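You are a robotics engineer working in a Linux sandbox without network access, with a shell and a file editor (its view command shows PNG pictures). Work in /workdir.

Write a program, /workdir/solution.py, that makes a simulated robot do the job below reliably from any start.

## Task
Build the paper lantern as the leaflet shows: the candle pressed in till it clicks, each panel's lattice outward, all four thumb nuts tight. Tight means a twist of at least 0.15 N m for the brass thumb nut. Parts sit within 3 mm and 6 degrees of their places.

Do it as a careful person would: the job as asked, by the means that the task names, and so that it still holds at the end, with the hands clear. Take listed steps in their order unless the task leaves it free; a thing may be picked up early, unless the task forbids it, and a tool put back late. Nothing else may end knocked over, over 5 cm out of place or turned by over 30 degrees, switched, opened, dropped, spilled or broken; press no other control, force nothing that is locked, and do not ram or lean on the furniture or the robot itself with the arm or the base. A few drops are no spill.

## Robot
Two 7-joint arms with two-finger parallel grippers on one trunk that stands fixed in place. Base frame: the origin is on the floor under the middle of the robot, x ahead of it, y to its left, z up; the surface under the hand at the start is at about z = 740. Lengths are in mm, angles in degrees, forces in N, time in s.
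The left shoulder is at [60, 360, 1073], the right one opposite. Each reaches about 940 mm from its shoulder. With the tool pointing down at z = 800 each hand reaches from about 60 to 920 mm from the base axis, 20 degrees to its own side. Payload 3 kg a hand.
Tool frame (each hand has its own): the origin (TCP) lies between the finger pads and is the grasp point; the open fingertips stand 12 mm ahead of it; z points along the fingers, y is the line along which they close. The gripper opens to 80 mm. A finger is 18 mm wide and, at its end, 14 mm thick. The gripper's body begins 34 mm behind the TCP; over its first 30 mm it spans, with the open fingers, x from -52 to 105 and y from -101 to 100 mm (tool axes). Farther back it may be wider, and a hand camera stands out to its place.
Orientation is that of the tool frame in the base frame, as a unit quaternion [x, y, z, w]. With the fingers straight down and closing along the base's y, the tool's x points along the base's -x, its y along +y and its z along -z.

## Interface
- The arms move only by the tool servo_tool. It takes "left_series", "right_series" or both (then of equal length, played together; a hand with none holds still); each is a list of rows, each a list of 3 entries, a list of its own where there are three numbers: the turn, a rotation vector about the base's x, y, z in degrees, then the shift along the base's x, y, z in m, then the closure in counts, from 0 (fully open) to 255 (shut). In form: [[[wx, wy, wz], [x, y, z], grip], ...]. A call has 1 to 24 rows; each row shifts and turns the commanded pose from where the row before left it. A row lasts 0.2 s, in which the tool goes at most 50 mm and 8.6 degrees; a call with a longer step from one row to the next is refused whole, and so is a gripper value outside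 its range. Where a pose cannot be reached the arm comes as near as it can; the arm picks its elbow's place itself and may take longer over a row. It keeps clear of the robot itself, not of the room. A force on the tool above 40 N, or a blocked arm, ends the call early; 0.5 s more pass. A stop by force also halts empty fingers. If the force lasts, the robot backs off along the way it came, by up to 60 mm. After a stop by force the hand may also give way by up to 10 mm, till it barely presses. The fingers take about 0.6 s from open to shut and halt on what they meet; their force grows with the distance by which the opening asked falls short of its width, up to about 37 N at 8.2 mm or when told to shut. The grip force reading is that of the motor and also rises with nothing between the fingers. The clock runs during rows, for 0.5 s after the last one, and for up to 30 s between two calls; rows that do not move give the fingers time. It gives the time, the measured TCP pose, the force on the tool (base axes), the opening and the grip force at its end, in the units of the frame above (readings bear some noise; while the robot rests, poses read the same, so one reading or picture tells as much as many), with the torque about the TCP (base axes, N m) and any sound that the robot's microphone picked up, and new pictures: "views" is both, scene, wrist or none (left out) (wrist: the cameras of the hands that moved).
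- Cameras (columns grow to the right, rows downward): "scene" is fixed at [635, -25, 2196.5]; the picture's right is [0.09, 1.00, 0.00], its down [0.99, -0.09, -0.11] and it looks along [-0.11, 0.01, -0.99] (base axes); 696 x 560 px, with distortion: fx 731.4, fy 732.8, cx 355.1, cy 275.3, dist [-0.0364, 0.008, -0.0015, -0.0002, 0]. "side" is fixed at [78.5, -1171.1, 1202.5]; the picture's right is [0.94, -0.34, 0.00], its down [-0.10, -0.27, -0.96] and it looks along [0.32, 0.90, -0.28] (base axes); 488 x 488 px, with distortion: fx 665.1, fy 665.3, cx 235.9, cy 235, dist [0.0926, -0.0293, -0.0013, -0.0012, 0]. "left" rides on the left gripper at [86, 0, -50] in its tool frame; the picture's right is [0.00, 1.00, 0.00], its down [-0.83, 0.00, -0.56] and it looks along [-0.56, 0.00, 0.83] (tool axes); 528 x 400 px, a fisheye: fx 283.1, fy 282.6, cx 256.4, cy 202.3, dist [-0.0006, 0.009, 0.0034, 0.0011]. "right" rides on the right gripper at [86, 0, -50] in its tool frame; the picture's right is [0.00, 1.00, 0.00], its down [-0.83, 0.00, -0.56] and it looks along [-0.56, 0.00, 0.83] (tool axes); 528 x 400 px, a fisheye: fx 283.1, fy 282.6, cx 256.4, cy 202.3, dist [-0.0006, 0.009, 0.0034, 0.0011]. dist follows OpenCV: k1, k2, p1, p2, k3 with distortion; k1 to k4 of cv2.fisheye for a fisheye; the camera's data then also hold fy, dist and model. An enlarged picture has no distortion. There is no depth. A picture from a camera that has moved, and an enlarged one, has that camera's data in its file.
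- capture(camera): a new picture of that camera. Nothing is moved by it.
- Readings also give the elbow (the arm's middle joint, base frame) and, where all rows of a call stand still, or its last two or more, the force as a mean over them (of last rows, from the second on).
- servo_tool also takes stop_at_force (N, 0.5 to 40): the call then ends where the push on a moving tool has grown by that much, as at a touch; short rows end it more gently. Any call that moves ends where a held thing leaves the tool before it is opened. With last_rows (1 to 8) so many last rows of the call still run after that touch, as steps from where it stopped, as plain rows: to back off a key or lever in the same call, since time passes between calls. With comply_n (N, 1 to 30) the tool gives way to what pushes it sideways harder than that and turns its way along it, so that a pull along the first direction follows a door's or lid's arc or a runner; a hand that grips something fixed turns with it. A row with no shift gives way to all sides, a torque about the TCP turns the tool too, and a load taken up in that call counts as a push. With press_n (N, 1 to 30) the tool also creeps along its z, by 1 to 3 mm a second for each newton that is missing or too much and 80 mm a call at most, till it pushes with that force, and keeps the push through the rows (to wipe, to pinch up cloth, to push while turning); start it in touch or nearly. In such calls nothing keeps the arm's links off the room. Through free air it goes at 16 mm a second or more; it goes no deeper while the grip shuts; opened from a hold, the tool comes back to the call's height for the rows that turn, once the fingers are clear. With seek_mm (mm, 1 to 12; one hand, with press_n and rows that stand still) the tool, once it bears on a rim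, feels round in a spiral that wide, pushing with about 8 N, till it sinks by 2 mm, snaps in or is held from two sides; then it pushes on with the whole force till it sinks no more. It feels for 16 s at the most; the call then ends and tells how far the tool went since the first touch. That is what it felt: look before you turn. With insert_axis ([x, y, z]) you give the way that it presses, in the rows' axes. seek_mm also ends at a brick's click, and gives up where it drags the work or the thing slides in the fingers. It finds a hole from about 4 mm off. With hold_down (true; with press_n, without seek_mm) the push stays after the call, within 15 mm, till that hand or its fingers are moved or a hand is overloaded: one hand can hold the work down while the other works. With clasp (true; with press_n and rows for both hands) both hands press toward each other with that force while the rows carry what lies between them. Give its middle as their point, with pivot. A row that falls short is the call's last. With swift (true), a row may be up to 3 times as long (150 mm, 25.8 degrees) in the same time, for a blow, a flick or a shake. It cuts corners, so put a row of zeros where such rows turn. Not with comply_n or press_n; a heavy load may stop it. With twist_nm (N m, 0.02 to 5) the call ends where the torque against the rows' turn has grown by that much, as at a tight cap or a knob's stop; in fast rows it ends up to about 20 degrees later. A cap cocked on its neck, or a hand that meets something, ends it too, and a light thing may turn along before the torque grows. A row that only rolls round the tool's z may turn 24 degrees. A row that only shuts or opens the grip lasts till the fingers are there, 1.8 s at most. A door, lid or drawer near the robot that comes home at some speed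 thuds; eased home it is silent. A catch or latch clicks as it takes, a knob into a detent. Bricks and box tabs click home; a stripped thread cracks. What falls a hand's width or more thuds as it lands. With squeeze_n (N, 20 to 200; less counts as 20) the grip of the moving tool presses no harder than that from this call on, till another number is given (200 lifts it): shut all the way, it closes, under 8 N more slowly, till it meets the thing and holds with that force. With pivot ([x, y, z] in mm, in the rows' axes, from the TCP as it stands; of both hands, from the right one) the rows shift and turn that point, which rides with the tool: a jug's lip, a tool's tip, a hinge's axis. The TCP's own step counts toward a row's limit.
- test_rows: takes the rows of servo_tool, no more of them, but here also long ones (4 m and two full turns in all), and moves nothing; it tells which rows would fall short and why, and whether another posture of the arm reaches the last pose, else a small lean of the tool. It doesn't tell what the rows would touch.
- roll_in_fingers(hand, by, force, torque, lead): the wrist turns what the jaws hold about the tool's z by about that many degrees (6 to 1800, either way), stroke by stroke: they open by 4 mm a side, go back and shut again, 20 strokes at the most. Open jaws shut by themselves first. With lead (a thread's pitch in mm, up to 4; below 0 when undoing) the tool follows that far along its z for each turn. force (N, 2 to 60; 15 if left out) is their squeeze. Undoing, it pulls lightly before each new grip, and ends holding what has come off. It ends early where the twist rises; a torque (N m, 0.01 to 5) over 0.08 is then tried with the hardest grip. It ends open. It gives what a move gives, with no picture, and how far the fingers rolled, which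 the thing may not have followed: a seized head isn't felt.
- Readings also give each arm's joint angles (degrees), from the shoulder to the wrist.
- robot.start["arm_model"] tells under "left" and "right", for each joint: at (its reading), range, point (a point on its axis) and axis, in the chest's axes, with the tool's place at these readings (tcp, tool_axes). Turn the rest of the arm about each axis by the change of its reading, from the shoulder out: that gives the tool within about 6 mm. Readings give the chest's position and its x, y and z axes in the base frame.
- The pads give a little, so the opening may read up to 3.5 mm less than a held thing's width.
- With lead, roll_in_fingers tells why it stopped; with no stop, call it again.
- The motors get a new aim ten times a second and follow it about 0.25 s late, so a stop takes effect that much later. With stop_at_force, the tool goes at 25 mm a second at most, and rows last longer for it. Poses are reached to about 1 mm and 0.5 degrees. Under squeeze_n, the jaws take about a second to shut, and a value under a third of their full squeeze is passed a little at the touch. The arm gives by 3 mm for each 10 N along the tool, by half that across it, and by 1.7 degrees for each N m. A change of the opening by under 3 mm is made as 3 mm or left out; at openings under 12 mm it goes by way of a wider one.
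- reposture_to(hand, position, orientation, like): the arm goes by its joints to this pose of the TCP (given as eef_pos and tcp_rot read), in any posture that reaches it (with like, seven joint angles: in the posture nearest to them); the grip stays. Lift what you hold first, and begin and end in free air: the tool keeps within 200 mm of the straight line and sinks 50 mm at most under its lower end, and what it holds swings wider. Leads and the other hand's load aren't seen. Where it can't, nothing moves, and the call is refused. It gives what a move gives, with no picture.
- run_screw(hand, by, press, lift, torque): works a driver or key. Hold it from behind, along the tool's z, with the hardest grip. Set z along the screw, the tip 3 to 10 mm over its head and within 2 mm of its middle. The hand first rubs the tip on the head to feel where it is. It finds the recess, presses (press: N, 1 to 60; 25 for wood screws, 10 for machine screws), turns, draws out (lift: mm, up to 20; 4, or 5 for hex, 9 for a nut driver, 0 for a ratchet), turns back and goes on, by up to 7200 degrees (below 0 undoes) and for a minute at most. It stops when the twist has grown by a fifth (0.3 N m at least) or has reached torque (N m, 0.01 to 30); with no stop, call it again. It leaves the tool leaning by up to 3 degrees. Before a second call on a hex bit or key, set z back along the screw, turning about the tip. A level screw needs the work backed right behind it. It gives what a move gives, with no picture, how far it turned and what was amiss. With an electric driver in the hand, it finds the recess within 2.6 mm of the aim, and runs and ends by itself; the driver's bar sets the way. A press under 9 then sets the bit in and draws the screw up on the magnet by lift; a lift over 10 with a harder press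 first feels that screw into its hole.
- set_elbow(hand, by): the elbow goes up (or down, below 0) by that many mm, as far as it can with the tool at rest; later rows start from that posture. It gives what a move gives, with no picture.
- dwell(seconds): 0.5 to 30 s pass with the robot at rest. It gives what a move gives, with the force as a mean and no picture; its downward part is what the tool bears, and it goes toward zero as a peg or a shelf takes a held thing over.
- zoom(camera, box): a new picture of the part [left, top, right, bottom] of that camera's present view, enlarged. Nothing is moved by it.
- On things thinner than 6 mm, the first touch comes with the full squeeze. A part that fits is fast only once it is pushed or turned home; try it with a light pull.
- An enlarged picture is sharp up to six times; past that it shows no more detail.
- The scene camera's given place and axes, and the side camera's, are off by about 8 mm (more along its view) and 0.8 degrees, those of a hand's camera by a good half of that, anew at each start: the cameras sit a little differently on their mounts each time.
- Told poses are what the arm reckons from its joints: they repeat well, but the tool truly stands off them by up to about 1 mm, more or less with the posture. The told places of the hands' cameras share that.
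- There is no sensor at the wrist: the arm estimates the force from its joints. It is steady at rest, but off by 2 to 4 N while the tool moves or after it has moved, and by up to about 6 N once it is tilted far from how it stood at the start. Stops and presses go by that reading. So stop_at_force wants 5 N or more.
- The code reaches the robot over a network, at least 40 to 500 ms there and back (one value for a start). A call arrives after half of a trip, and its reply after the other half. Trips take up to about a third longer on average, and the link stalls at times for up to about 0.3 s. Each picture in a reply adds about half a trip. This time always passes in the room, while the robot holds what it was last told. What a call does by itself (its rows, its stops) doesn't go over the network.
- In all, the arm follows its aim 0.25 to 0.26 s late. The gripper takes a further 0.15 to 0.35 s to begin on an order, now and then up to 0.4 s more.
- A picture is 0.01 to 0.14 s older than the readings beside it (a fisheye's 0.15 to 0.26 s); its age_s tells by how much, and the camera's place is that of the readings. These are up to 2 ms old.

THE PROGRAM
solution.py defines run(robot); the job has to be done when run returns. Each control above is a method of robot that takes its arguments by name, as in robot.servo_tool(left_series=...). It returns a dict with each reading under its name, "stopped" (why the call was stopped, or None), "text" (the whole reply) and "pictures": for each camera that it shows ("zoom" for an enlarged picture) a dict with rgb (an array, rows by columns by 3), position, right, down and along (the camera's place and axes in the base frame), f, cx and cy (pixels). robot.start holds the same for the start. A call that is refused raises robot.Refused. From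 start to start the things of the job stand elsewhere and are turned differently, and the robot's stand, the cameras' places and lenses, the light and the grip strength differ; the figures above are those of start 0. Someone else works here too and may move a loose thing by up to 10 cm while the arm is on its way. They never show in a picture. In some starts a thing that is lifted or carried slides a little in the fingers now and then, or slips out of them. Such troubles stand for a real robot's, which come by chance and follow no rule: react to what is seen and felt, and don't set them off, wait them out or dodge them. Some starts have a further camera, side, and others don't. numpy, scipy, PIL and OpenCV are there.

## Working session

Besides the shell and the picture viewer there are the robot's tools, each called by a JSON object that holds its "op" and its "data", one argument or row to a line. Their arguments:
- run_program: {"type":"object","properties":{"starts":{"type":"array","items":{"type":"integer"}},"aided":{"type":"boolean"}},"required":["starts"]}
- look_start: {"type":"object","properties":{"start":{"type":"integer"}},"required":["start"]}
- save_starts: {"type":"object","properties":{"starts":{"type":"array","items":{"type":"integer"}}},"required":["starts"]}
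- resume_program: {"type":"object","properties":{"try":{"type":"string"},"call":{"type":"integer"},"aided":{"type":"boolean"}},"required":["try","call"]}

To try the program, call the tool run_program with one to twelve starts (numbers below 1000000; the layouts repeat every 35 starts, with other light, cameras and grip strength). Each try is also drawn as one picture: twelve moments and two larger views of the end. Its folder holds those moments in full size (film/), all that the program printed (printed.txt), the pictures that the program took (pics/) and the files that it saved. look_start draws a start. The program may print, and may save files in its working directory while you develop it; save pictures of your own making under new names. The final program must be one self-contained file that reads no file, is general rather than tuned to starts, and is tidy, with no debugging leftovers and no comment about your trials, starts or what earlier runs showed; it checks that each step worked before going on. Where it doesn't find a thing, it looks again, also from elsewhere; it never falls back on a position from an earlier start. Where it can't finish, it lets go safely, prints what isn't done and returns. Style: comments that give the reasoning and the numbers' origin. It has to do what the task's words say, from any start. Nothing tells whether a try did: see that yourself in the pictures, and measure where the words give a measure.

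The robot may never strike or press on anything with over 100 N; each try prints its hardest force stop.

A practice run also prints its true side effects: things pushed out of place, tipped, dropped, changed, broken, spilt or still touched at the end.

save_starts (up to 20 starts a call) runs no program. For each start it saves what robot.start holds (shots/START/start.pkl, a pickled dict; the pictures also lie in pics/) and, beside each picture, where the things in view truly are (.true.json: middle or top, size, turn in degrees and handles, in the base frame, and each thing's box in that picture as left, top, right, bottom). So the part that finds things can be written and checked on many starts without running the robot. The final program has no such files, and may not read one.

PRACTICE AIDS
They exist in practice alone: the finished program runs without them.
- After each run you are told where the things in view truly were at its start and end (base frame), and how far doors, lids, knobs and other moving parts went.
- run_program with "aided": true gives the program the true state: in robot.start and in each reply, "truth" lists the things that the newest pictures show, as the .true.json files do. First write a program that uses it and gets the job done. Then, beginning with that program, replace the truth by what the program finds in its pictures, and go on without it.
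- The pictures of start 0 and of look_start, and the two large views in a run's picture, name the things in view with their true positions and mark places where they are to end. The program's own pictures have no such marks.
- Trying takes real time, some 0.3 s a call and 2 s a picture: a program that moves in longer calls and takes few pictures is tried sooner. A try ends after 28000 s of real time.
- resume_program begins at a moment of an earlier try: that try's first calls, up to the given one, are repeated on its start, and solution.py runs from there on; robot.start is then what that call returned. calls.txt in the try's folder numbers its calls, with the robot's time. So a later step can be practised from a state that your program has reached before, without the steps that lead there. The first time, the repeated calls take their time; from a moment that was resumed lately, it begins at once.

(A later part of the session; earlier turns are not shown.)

```bash
cd /workdir; cat src/h_lantern.py; cat devlayer.py build.py ed.py x_resume.py sv.py
```

```text
# ---------------------------------------------------------------------------------------------
# The leaflet's steps
# ---------------------------------------------------------------------------------------------

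CANDLE_SEAT = 32.5   # the cup's floor, over the table
FRAME_SEAT = BASE_TOP + POST_LENGTH
NUT_SEAT = FRAME_SEAT + FRAME_THICKNESS
TIGHT = 0.25         # N m; the task asks for 0.15, and the pads slip from about 0.3 on


class Lantern(Fitter):
    def __init__(self, robot):
        super().__init__(robot)
        self.fitted = []
        self.panels_sorted = False

    def loose(self, kind):
        return [thing for thing in self.of_kind(kind) if thing not in self.fitted]

    def vacant(self, kind, places):
        """Seats at those of these places on the base where no such part is fitted yet."""
        seats = [Seat(place, self.base) for place in places]
        taken = [thing.pose for thing in self.fitted if thing.kind == kind]
        return lambda arm, thing: [seat for seat in seats if all(distance(seat.pose, T) > 30 for T in taken)]

    def fit_part(self, kind, places):
        """Takes a loose part to a vacant place; one that is out of reach for that is moved first."""
        try:
            arm, thing, seat = self.take(self.loose(kind), GRIPS[kind], self.vacant(kind, places))
        except NoWay:
            if kind not in ANY_GRIPS:
                raise
            self.move_aside(self.loose(kind))
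            return None, None, None
        self.put(arm, thing, seat)
        return arm, thing, seat

    def confirm(self, arm, thing, seat):
        """A picture, from here or else from another side, has to show the part in its seat, well
        within the task's 3 mm and 6 degrees. A nut goes where its stud leans."""
        for turn in (None, -60, 40):
            if turn is not None:
                self.go(arm, arm.lookout(thing.middle(), turn, 1020, 120))
            if (self.inspect(arm, thing) and distance(thing.pose, seat.pose) < (5 if thing.kind == "nut" else 2.5)
                    and np.linalg.norm(turn_between(thing.pose, seat.pose)) < 5):
                self.fitted.append(thing)
                return
        raise Setback(f"the {thing.kind} is not seen in its place")

    def clear_work_spot(self, kinds, radius):
        """Moves such parts away that lie this near to it; gives one that can't be moved, if any."""
        for thing in self.things:
            if thing.kind in kinds and distance(thing.pose, self.work_spot) < radius + 20 * (thing.kind == "candle"):
                try:
                    self.move_aside([thing])
                except NoWay:
                    return thing
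        return None

    def place_base(self):
        """The base is carried to where there is room to build on it."""
        stuck = []
        while not stuck or stuck[-1] is not None:
            self.work_spot = self.choose_work_spot(stuck)
            stuck.append(self.clear_work_spot(("nut", "candle"), 125))
            if stuck[-1] in stuck[:-1]:
                raise Setback("there is no room for the lantern")
        arm, *_ = self.carry([self.base], GRIPS["base"], lambda arm, thing: [Seat(self.work_spot)])
        if not self.inspect(arm, self.base):
            self.find_again(arm, self.base)
        for arm in sorted(self.arms, key=lambda other: other is not arm):
            self.calibrate(self.use(arm))
        self.fitted.append(self.base)
        self.clear_work_spot(("nut",), 175)   # beside the finished lantern the hand would have no room

    def fit_candle(self):
        candle, = self.of_kind("candle")
        if candle.holder is None:
            arm = self.use(self.nearest_arm(candle.pose))
            # From right over its middle both ends are in sight; far away, the camera gets there
            # with the hand turned round.
            turns = (0, -90, 80) if distance(candle.pose, pose(*arm.shoulder)) < 700 else (-180, -140, -195)
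            turn = self.look_over(arm, candle, wick_turn, [(turn, 985, 0) for turn in turns])
            candle.pose = candle.pose @ pose(z=CANDLE_LENGTH / 2, roll=turn) @ pose(z=-CANDLE_LENGTH / 2)
            arm, _, seat = self.fit_part("candle", [pose(z=CANDLE_SEAT, yaw=yaw) for yaw in ALL_ROUND])
            if arm is None:
                return
            self.release(arm, candle, seat)
        self.press_candle(self.use(self.nearest_arm(candle.pose)), candle)

    def press_candle(self, arm, candle):
        """With the fingertips, which stay apart for the wick, harder each time till it clicks."""
        arm.open_to(10)
        self.go(arm, arm.lookout(candle.middle(), 0, TABLE + CANDLE_SEAT + CANDLE_LENGTH + 50))
        if not self.inspect(arm, candle):
            self.find_again(arm, self.base)
            raise Setback("the candle is not seen in its cup")
        top = apply(candle.pose, (0, 0, CANDLE_LENGTH))
        touch = tool(*top[:2], top[2] + 12, tool_yaw(arm.aim))
        arm.steer_to(raised(touch, 10), tolerance=1)
        for force in (12, 20, 28, 36):
            arm.sink_to(raised(touch, -16), force)
            if arm.reply.get("heard"):
                self.fitted.append(candle)
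                break
        self.rise(arm, 50)
        if candle not in self.fitted:
            raise Setback("the candle did not click")

    def fit_post(self):
        places = [pose(PITCH * i, PITCH * j, BASE_TOP, np.degrees(np.arctan2(-j, -i)) - 45) for i, j in CORNERS]
        arm, post, seat = self.fit_part("post", places)
        self.release(arm, post, seat)
        self.confirm(arm, post, seat)

    def sort_out_panels(self):
        """Sees which face of each panel bears the lattice, from before the stand."""
        panels = self.of_kind("panel")
        arm = self.use(self.nearest_arm(panels[0].holder.pose))
        self.go(arm, arm.lookout(panels[0].holder.middle(), 0, 1050, 240))
        view = arm.zoom(np.concatenate([panel.corners() for panel in panels]))
        seen = self.measure([view], panels[0].holder)
        for panel in panels:
            turn = lattice_turn([view], panel, self.things) if seen else None
            if turn is None:
                turn = self.look_over(arm, panel, lattice_turn, [(turn, 1020, 200) for turn in (-50, 50, -100)])
            panel.turn_round(turn)
        self.panels_sorted = True

    def fit_panel(self):
        if not self.panels_sorted:
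            self.sort_out_panels()
        arm, panel, seat = self.fit_part("panel", [pose(yaw=90 * k) @ pose(0, -PITCH, BASE_TOP) for k in range(4)])
        self.release(arm, panel, seat)
        self.confirm(arm, panel, seat)

    def fit_frame(self):
        arm, frame, seat = self.fit_part("frame", [pose(z=FRAME_SEAT, yaw=90 * k) for k in range(4)])
        if arm:
            self.release(arm, frame, seat)
            self.confirm(arm, frame, seat)

    def fit_nut(self):
        """A nut that has caught its thread is never lifted again: it would pull the post out."""
        if not self.loose("nut"):
            self.add(Thing("nut", pose(z=TABLE)))
        nut = next((nut for nut in self.loose("nut") if nut.holder is self.base), None)
        if nut is None:
            places = [pose(PITCH * i, PITCH * j, NUT_SEAT, yaw) for i, j in CORNERS for yaw in (0, 120, 240)]
            arm, nut, seat = self.fit_part("nut", places)
            if arm is None:
                return
            nut.holder, nut.place, nut.home = seat.holder, seat.place, seat.place
        else:
            arm, seat = self.use(self.nearest_arm(nut.pose)), Seat(nut.home, self.base)
            over = tool(*nut.pose[:2, 3], TABLE + NUT_SEAT + 40, arm.heading(nut.pose))
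            arm.open_to(40)
            self.go(arm, over)
            arm.sink_to(raised(over, -20), 6)
        try:
            self.tighten(arm)
        except Lost:
            self.look_for_dropped(arm, nut)
            raise
        self.release(arm, nut, seat)
        self.confirm(arm, nut, seat)

    def tighten(self, arm):
        """The nut stands some seven turns over the frame. The first two catch the thread; the
        fingers then go down to where it will end. Rolling doesn't feel a nut that is tight
        already, so the twist is measured whenever it may be."""
        low = TABLE + NUT_SEAT + 16
        for turns in range(2, 16, 2):
            stopped = arm.roll(720, TIGHT)
            if "nothing" in stopped:
                raise Lost("the nut has left its stud")
            if arm.hand.pose[2, 3] > low + 1.5:
                arm.sink_to(pose(z=low), 6)
            if (stopped or turns >= 8) and self.twist(arm) > (0.1 if "torque" in stopped and turns > 4 else 0.15):
                return
        raise Setback("the nut doesn't get tight")

    def twist(self, arm):
        """Turns the nut on in small steps with the hardest grip; gives the twist that it bears.
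        The pads creep, so it is read right after each step; the first only takes up the play."""
        at_rest, readings = arm.mean_torque(), []
        arm.open_to(0, squeeze_n=200)
        for _ in range(9):
            arm.follow([turned(arm.aim, -4)])
            readings.append(arm.torque[2])
        arm.open_to(self.grip.opening)
        return np.mean(readings[1:]) - at_rest

    def build(self):
        self.attempt(self.survey, lambda: self.surveyed, 3)
        self.attempt(self.make_way, lambda: self.way_made, 4)
        for kind, count, step in (("base", 1, self.place_base), ("candle", 1, self.fit_candle),
                                  ("post", 4, self.fit_post), ("panel", 4, self.fit_panel),
                                  ("frame", 1, self.fit_frame), ("nut", 4, self.fit_nut)):
            self.attempt(step, lambda: self.count(kind) == count, 3 * count + 5)

    def count(self, kind):
        return sum(thing.kind == kind for thing in self.fitted)

    def attempt(self, step, done, tries):
        for _ in range(tries):
            try:
                self.free_hands()
                step()
            except (Setback, self.robot.Refused) as setback:
                print("Setback:", setback)
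            if done():
                return
        raise GiveUp("a step failed again and again")

    def free_hands(self):
        """After a setback: finds what has been dropped, puts back what is held, and rises clear."""
        for arm in self.arms:
            thing = self.load(arm)
            if thing is not None and not self.holds(arm):
                self.look_for_dropped(arm, thing)
            elif thing is not None:
                self.rise_clear(arm)
                self.put(arm, thing, self.origin)
                self.release(arm, thing, self.origin)
            elif arm.closure == 255:
                arm.open_to(min(arm.opening + 14, 80))
            self.rise_clear(arm)

    def let_go(self, arm):
        """What is still held is lowered onto a free patch of the table and left there."""
        thing = self.load(arm)
        if thing is not None and self.holds(arm):
            self.rise_clear(arm)
            edge, low, tall = self.clearance(thing)
            reach = np.linalg.norm(GRID - arm.shoulder[:2], axis=-1)
            merit = np.min([edge, low, tall - 40, reach - 300, 750 - reach], 0)
            self.go(arm, pose(*GRID[np.unravel_index(merit.argmax(), merit.shape)] - thing.middle()[:2]) @ arm.aim)
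            arm.sink_to(raised(arm.aim, TABLE - 5 - thing.corners()[:, 2].min()), 6)
            arm.open_to(self.grip.opening)
        if thing is not None:
            thing.hand_to(None)

    def leave(self):
        for arm in self.arms:
            try:
                self.let_go(arm)
                self.rise_clear(arm)
                self.park(arm)
            except (Setback, self.robot.Refused) as setback:
                print("Setback:", setback)

    def report(self):
        missing = [f"{count - self.count(kind)} of {count} {name}" for kind, count, name in
                   (("candle", 1, "candle"), ("post", 4, "posts"), ("panel", 4, "panels"), ("frame", 1, "top frame"),
                    ("nut", 4, "thumb nuts")) if self.count(kind) < count]
        print("Not done, left to fit: " + ", ".join(missing) if missing else "The lantern is built.")


def run(robot):
    lantern = Lantern(robot)
    try:
        lantern.build()
    except (GiveUp, Setback, robot.Refused) as reason:
        print("Giving up:", reason)
    lantern.leave()
    lantern.report()
import time,traceback,functools,pickle,warnings
warnings.simplefilter('ignore')
np.set_printoptions(precision=2,suppress=True,linewidth=250)
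LOG=open('log.txt','w',buffering=1); ST=dict(calls=0,t=0,depth=0,n=0,job=None)
def log(*a): print(f"{ST['calls']:4d} {ST['t']:6.0f}"+'  '*ST['depth'],*a,file=LOG)
def pp(T):
    e=Rotation.from_matrix(T[:3,:3]).as_euler('ZYX',degrees=True)
    return '(%.1f %.1f %.1f|%.1f %.1f %.1f)'%(*T[:3,3],*e)
def sh(x):
    if isinstance(x,Seat): return 'seat'+pp(x.pose)
    if isinstance(x,Thing): return x.kind+pp(x.pose)
    if isinstance(x,Arm): return x.name
    if isinstance(x,Grip): return f'grip{pp(x.place)}c{x.cost:.1f}'
    if isinstance(x,np.ndarray): return pp(x) if x.shape==(4,4) else (str(x) if x.size<17 else '')
    if isinstance(x,tuple): return ' '.join(sh(y) for y in x)
    if isinstance(x,(float,np.floating)): return f'{x:.2f}'
    if isinstance(x,(int,str,bool,np.bool_,np.integer)) or x is None: return str(x)
    return ''
def draw(view,things):
    im=np.clip(view.rgb,0,255).astype(np.uint8)[:,:,::-1].copy()
    for t in things:
        if not len(t.edge_points): continue
        T=t.pose; P=apply(T,t.edge_points); G=t.edge_tangents@T[:3,:3].T
        e=find_edges(view,P,G,things,0.8)
        if e is None: continue
        for (u,v),w in zip(view.project(P[e[0]]),e[4]): cv2.circle(im,(int(round(u)),int(round(v))),0 if view.lens.focal[0]<500 else 1,(255,255,0) if w>0 else (255,0,255),-1)
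    return im
def traced(f,name,enter=False):
    @functools.wraps(f)
    def g(*a,**k):
        if enter: log('>',name,*[sh(x) for x in a]); ST['depth']+=1
        try: r=f(*a,**k)
        except Setback as e:
            if not getattr(e,'told',0): log('!!',name,e); e.told=1
            raise
        finally:
            if enter: ST['depth']-=1
        if not enter or r is not None: log(name,*[sh(x) for x in a if not enter],'=>',sh(r))
        return r
    return g
for c,names in ((Bench,'survey view_fingertips calibrate find_again find_anywhere'),(Fitter,'make_way grasp put lower release move_aside look_over look_for_dropped'),(Lantern,'place_base fit_candle press_candle fit_post fit_panel fit_frame fit_nut tighten')):
    for n in names.split():
        if hasattr(c,n): setattr(c,n,traced(getattr(c,n),n,True))
for c,names in ((Fitter,'plan line_up gauge_load choose_work_spot feel_for_stud'),(Arm,'sink_to'),(Lantern,'confirm twist')):
    for n in names.split(): setattr(c,n,traced(getattr(c,n),n))
for n in 'groove_turn wick_turn lattice_turn'.split(): globals()[n]=traced(globals()[n],n)
_search=search
def search(views,group,others,where):
    for r in _search(views,group,others,where): log('search',sh(group[0]),f'{r:.2f}'); yield r
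_fit=fit
def fit(views,unknowns,things,span,parts=None):
    before=[u[0].pose for u in unknowns]; r=_fit(views,unknowns,things,span,parts)
    P=parts or [u[0] for u in unknowns]; tag=''
    if r[0]<.7 and r.max()<.9 or r[0]<.55 and P[0].kind!='panel' or ST.get('all'):
        tag=f"f{ST['calls']}_{ST['n']}"; ST['n']+=1; cv2.imwrite(tag+'.jpg',draw(views[-1],list({id(t):t for t in [*P,*things]}.values())))
    log('fit',len(views),' '.join(f'{p.kind}:{s:.2f}' for p,s in zip(P,r) if s>0 or p is P[0]),'|',' '.join(u[0].kind+pp(inverse(b)@u[0].pose) for u,b in list(zip(unknowns,before))[:4]),tag)
    return r
_steer=Arm.steer_to
def steer_to(s,target,point=(0,0,0),tolerance=0.35):
    c=ST['calls']; _steer(s,target,point,tolerance); log('steer',ST['calls']-c,'miss',apply(target,point)-apply(s.hand.pose,point),'lag',s.aim[:3,3]-s.hand.pose[:3,3],'q7',s.reply[s.name+'_joint angles'][6],round(s.wrist_turn(s.aim)),'stretch',round(s.stretch(s.aim)))
Arm.steer_to=steer_to
class Spy:
    def __init__(s,r): s._r=r; s.start=r.start; s.Refused=r.Refused
    def __getattr__(s,n):
        f=getattr(s._r,n)
        def g(**k):
            r=f(**k); ST['calls']+=1; ST['t']=r.get('time_s',ST['t'])
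            if n=='test_rows':
                if any('fall short' in key for key in r): log('test_rows',r['text'][:300].replace('\n',' '))
            elif n=='roll_in_fingers': h=k['hand']; log('roll',r['stopped'],r.get('fingers rolled'),r.get('strokes'),r[h+'_eef_pos'],'F',r[h+'_ft_force'],'T',r[h+'_ft_torque'],r.get('heard'))
            elif (r.get('stopped') and 'stop_at_force' not in k) or r.get('heard'): log('STOP',r.get('stopped'),'heard',r.get('heard'))
            elif r.get('stopped'): h='left' if 'left_series' in k else 'right'; log('touch',r['stopped'][:18],'' if 'changed by as much' in r['stopped'] else r['stopped'],'F',r[h+'_ft_force'],'T',r[h+'_ft_torque'],'o',r[h+'_opening'])
            if 0: h='left' if 'left_series' in k else 'right'; log('shut',r[h+'_opening'],r[h+'_finger_force'])
            return r
        return g
_init=Lantern.__init__
def init(s,r): _init(s,r); ST['job']=s
Lantern.__init__=init
_run=run
def run(robot):
    t=time.time()
    try: _run(Spy(robot))
    except Exception: log(traceback.format_exc()); print(traceback.format_exc()[-600:])
    for th in ST['job'].things: log('end',sh(th))
    for a in ST['job'].arms: log('mount',pp(inverse(MOUNT)@a.mount.pose))
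    print(f"real {time.time()-t:.0f}s cpu {time.process_time():.0f}s sim {ST['t']:.0f}s calls {ST['calls']}")

_lfd=Fitter.look_for_dropped
def lfd(s,arm,thing):
    dump(s,f"state{ST['calls']}.pkl"); return _lfd(s,arm,thing)
Fitter.look_for_dropped=lfd
def dump(s,f):
    D=dict(things=[(t.kind,t.place,t.home,s.things.index(t.holder) if t.holder in s.things else (None if t.holder is None else [a.name for a in s.arms if a.hand is t.holder][0]),t in s.fitted) for t in s.things],
      arms=[(a.mount.pose,a.balance,a.aim,a.closure,vars(a.lens)) for a in s.arms],clutter=s.clutter.astype(np.float32),table=s.table,field=s.field,work=s.work_spot,sorted=s.panels_sorted,
      grip=s.grip and (s.grip.place,s.grip.width),origin=s.origin and (s.origin.place,s.things.index(s.origin.holder) if s.origin.holder else None))
    pickle.dump(D,open(f,'wb'))
_attempt=Lantern.attempt
def attempt(s,step,done,tries):
    def st():
        if s.surveyed: dump(s,f"step{ST['calls']}.pkl")
        step()
    return _attempt(s,st,done,tries)
Lantern.attempt=attempt
_open=Arm.open_to
def open_to(s,w,**k):
    _open(s,w,**k)
    if w==0: log('shut',s.opening,s.reply[s.name+'_finger_force'])
Arm.open_to=open_to
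import sys
from dev import source
s=source()
if len(sys.argv)>1: s+='\n\n'+open('devlayer.py').read()
if len(sys.argv)>2: s+='\n\n'+open(sys.argv[2]).read()
open('solution.py','w').write(s)
def sub(f,a,b,n=1):
    import glob
    f=glob.glob(f'/workdir/src/{f}*.py')[0] if len(f)==1 else f
    s=open(f).read(); assert s.count(a)>=1,(f,a); assert n==0 or s.count(a)==1,('twice',f,a); open(f,'w').write(s.replace(a,b))
def cut(f,start,end,new):
    "replace from start up to (not incl.) end"
    import glob
    f=glob.glob(f'/workdir/src/{f}*.py')[0] if len(f)==1 else f
    s=open(f).read(); assert s.count(start)==1,(f,start,s.count(start)); i=s.index(start); j=len(s) if end is None else s.index(end,i+1)
    open(f,'w').write(s[:i]+new+s[j:])
def load_state(f,robot):
    D=pickle.load(open(f,'rb')); b=Lantern(robot); T=[]
    for k,p,h,ho,fi in D['things']:
        t=Thing(k,p); t.home=h; T.append(t)
    for t,(k,p,h,ho,fi) in zip(T,D['things']):
        t.holder=None if ho is None else (T[ho] if isinstance(ho,int) else [a.hand for a in b.arms if a.name==ho][0])
        if fi: b.fitted.append(t)
    b.things=T; b.base=b.of_kind('base')[0]
    for a,(m,bal,aim,cl,lens) in zip(b.arms,D['arms']):
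        a.mount.pose=m; a.balance=bal; a.closure=cl; a.lens=Lens.__new__(Lens); vars(a.lens).update(lens)
    b.clutter,b.table,b.field,b.work_spot,b.panels_sorted=D['clutter'].astype(float),D['table'],D['field'],D['work'],D['sorted']; b.calibrated=b.surveyed=True
    return b
def truth(robot,cam,name):
    T=robot.capture(camera=cam)['truth']
    if isinstance(T,dict): T=sum(T.values(),[])
    return [t for t in T if name in t['name']]
# offline survey replay helper
from tw import *
import tw,sys,os,re,time
np.set_printoptions(precision=2,suppress=True,linewidth=220)
def pp(T): return '(%.1f %.1f %.1f|%.2f %.2f %.2f)'%(*T[:3,3],*Rotation.from_matrix(T[:3,:3]).as_euler('xyz',degrees=True))
def replay(run,cls=None):
    i=int(run.split('start')[1]); fs=[f for f in sorted(glob.glob(f'runs/{run}/pics/*.png'),key=lambda f:int(f.split('/')[-1].split('_')[0])) if '/000_' not in f][:18]
    if run.startswith('027'): fs[4],fs[5]=fs[5],fs[4]; fs[10],fs[11]=fs[11],fs[10]
    class R: start=pickle.load(open(f'shots/{i%35}/start.pkl','rb'))
    b=(cls or Bench)(R); b.out=[]; b.go=lambda *a:None; b.find_again=lambda a,t: b.out.append('AGAIN '+t.kind)
    def nowhere(t): raise Setback('no '+t.kind)
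    b.find_anywhere=nowhere
    if int(run[:3])<30: b.look_around=lambda: [b.arms[k//2].look() for k in range(4)]
    for a in b.arms:
        a.look=lambda a=a: a.view(loadpic(fs.pop(0))); a.zoom=lambda *x,a=a: a.view(loadpic(fs.pop(0))); a.open_to=lambda w,a=a: setattr(a,'opening',w+.1)
    return b
def load_state(f,cls=None,robot=None):
    D=pickle.load(open(f,'rb'))
    class R: start=pickle.load(open('shots/0/start.pkl','rb'))
    b=(cls or Lantern)(robot or R); T=[]
    for k,p,h,ho,fi in D['things']:
        t=Thing(k,p); t.home=h; T.append(t)
    for t,(k,p,h,ho,fi) in zip(T,D['things']):
        t.holder=None if ho is None else (T[ho] if isinstance(ho,int) else [a.hand for a in b.arms if a.name==ho][0])
        if fi: b.fitted.append(t)
    b.things=T; b.base=b.of_kind('base')[0]
    for a,(m,bal,aim,cl,lens) in zip(b.arms,D['arms']):
        a.mount.pose=m; a.balance=bal; a.aim=aim; a.hand.pose=aim; a.closure=cl; a.opening=80*(1-cl/255); a.lens=Lens.__new__(Lens); vars(a.lens).update(lens)
    b.clutter,b.table,b.field,b.work_spot,b.panels_sorted=D['clutter'].astype(float),D['table'],D['field'],D['work'],D['sorted']; b.calibrated=b.surveyed=True
    return b
```

```bash
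cd /workdir; ls runs | tail -14; ls runs/034_start28 | head -50
```

```text
032_start9
033_start9
034_start19
034_start21
034_start22
034_start25
034_start28
034_start31
034_start38
034_start47
034_start49
034_start51
034_start53
034_start69
calls.txt
f287_14.jpg
f287_15.jpg
f299_16.jpg
f396_17.jpg
f396_18.jpg
f42_0.jpg
f42_1.jpg
f42_10.jpg
f42_11.jpg
f42_12.jpg
f42_13.jpg
f42_2.jpg
f42_3.jpg
f42_4.jpg
f42_5.jpg
f42_6.jpg
f42_7.jpg
f42_8.jpg
f42_9.jpg
f438_19.jpg
f438_20.jpg
f444_21.jpg
f444_22.jpg
f450_23.jpg
f450_24.jpg
f456_25.jpg
f456_26.jpg
film
film.png
log.txt
pics
printed.txt
solution.py
step101.pkl
step131.pkl
step158.pkl
step181.pkl
step203.pkl
step226.pkl
step264.pkl
step321.pkl
step378.pkl
step42.pkl
step83.pkl
```

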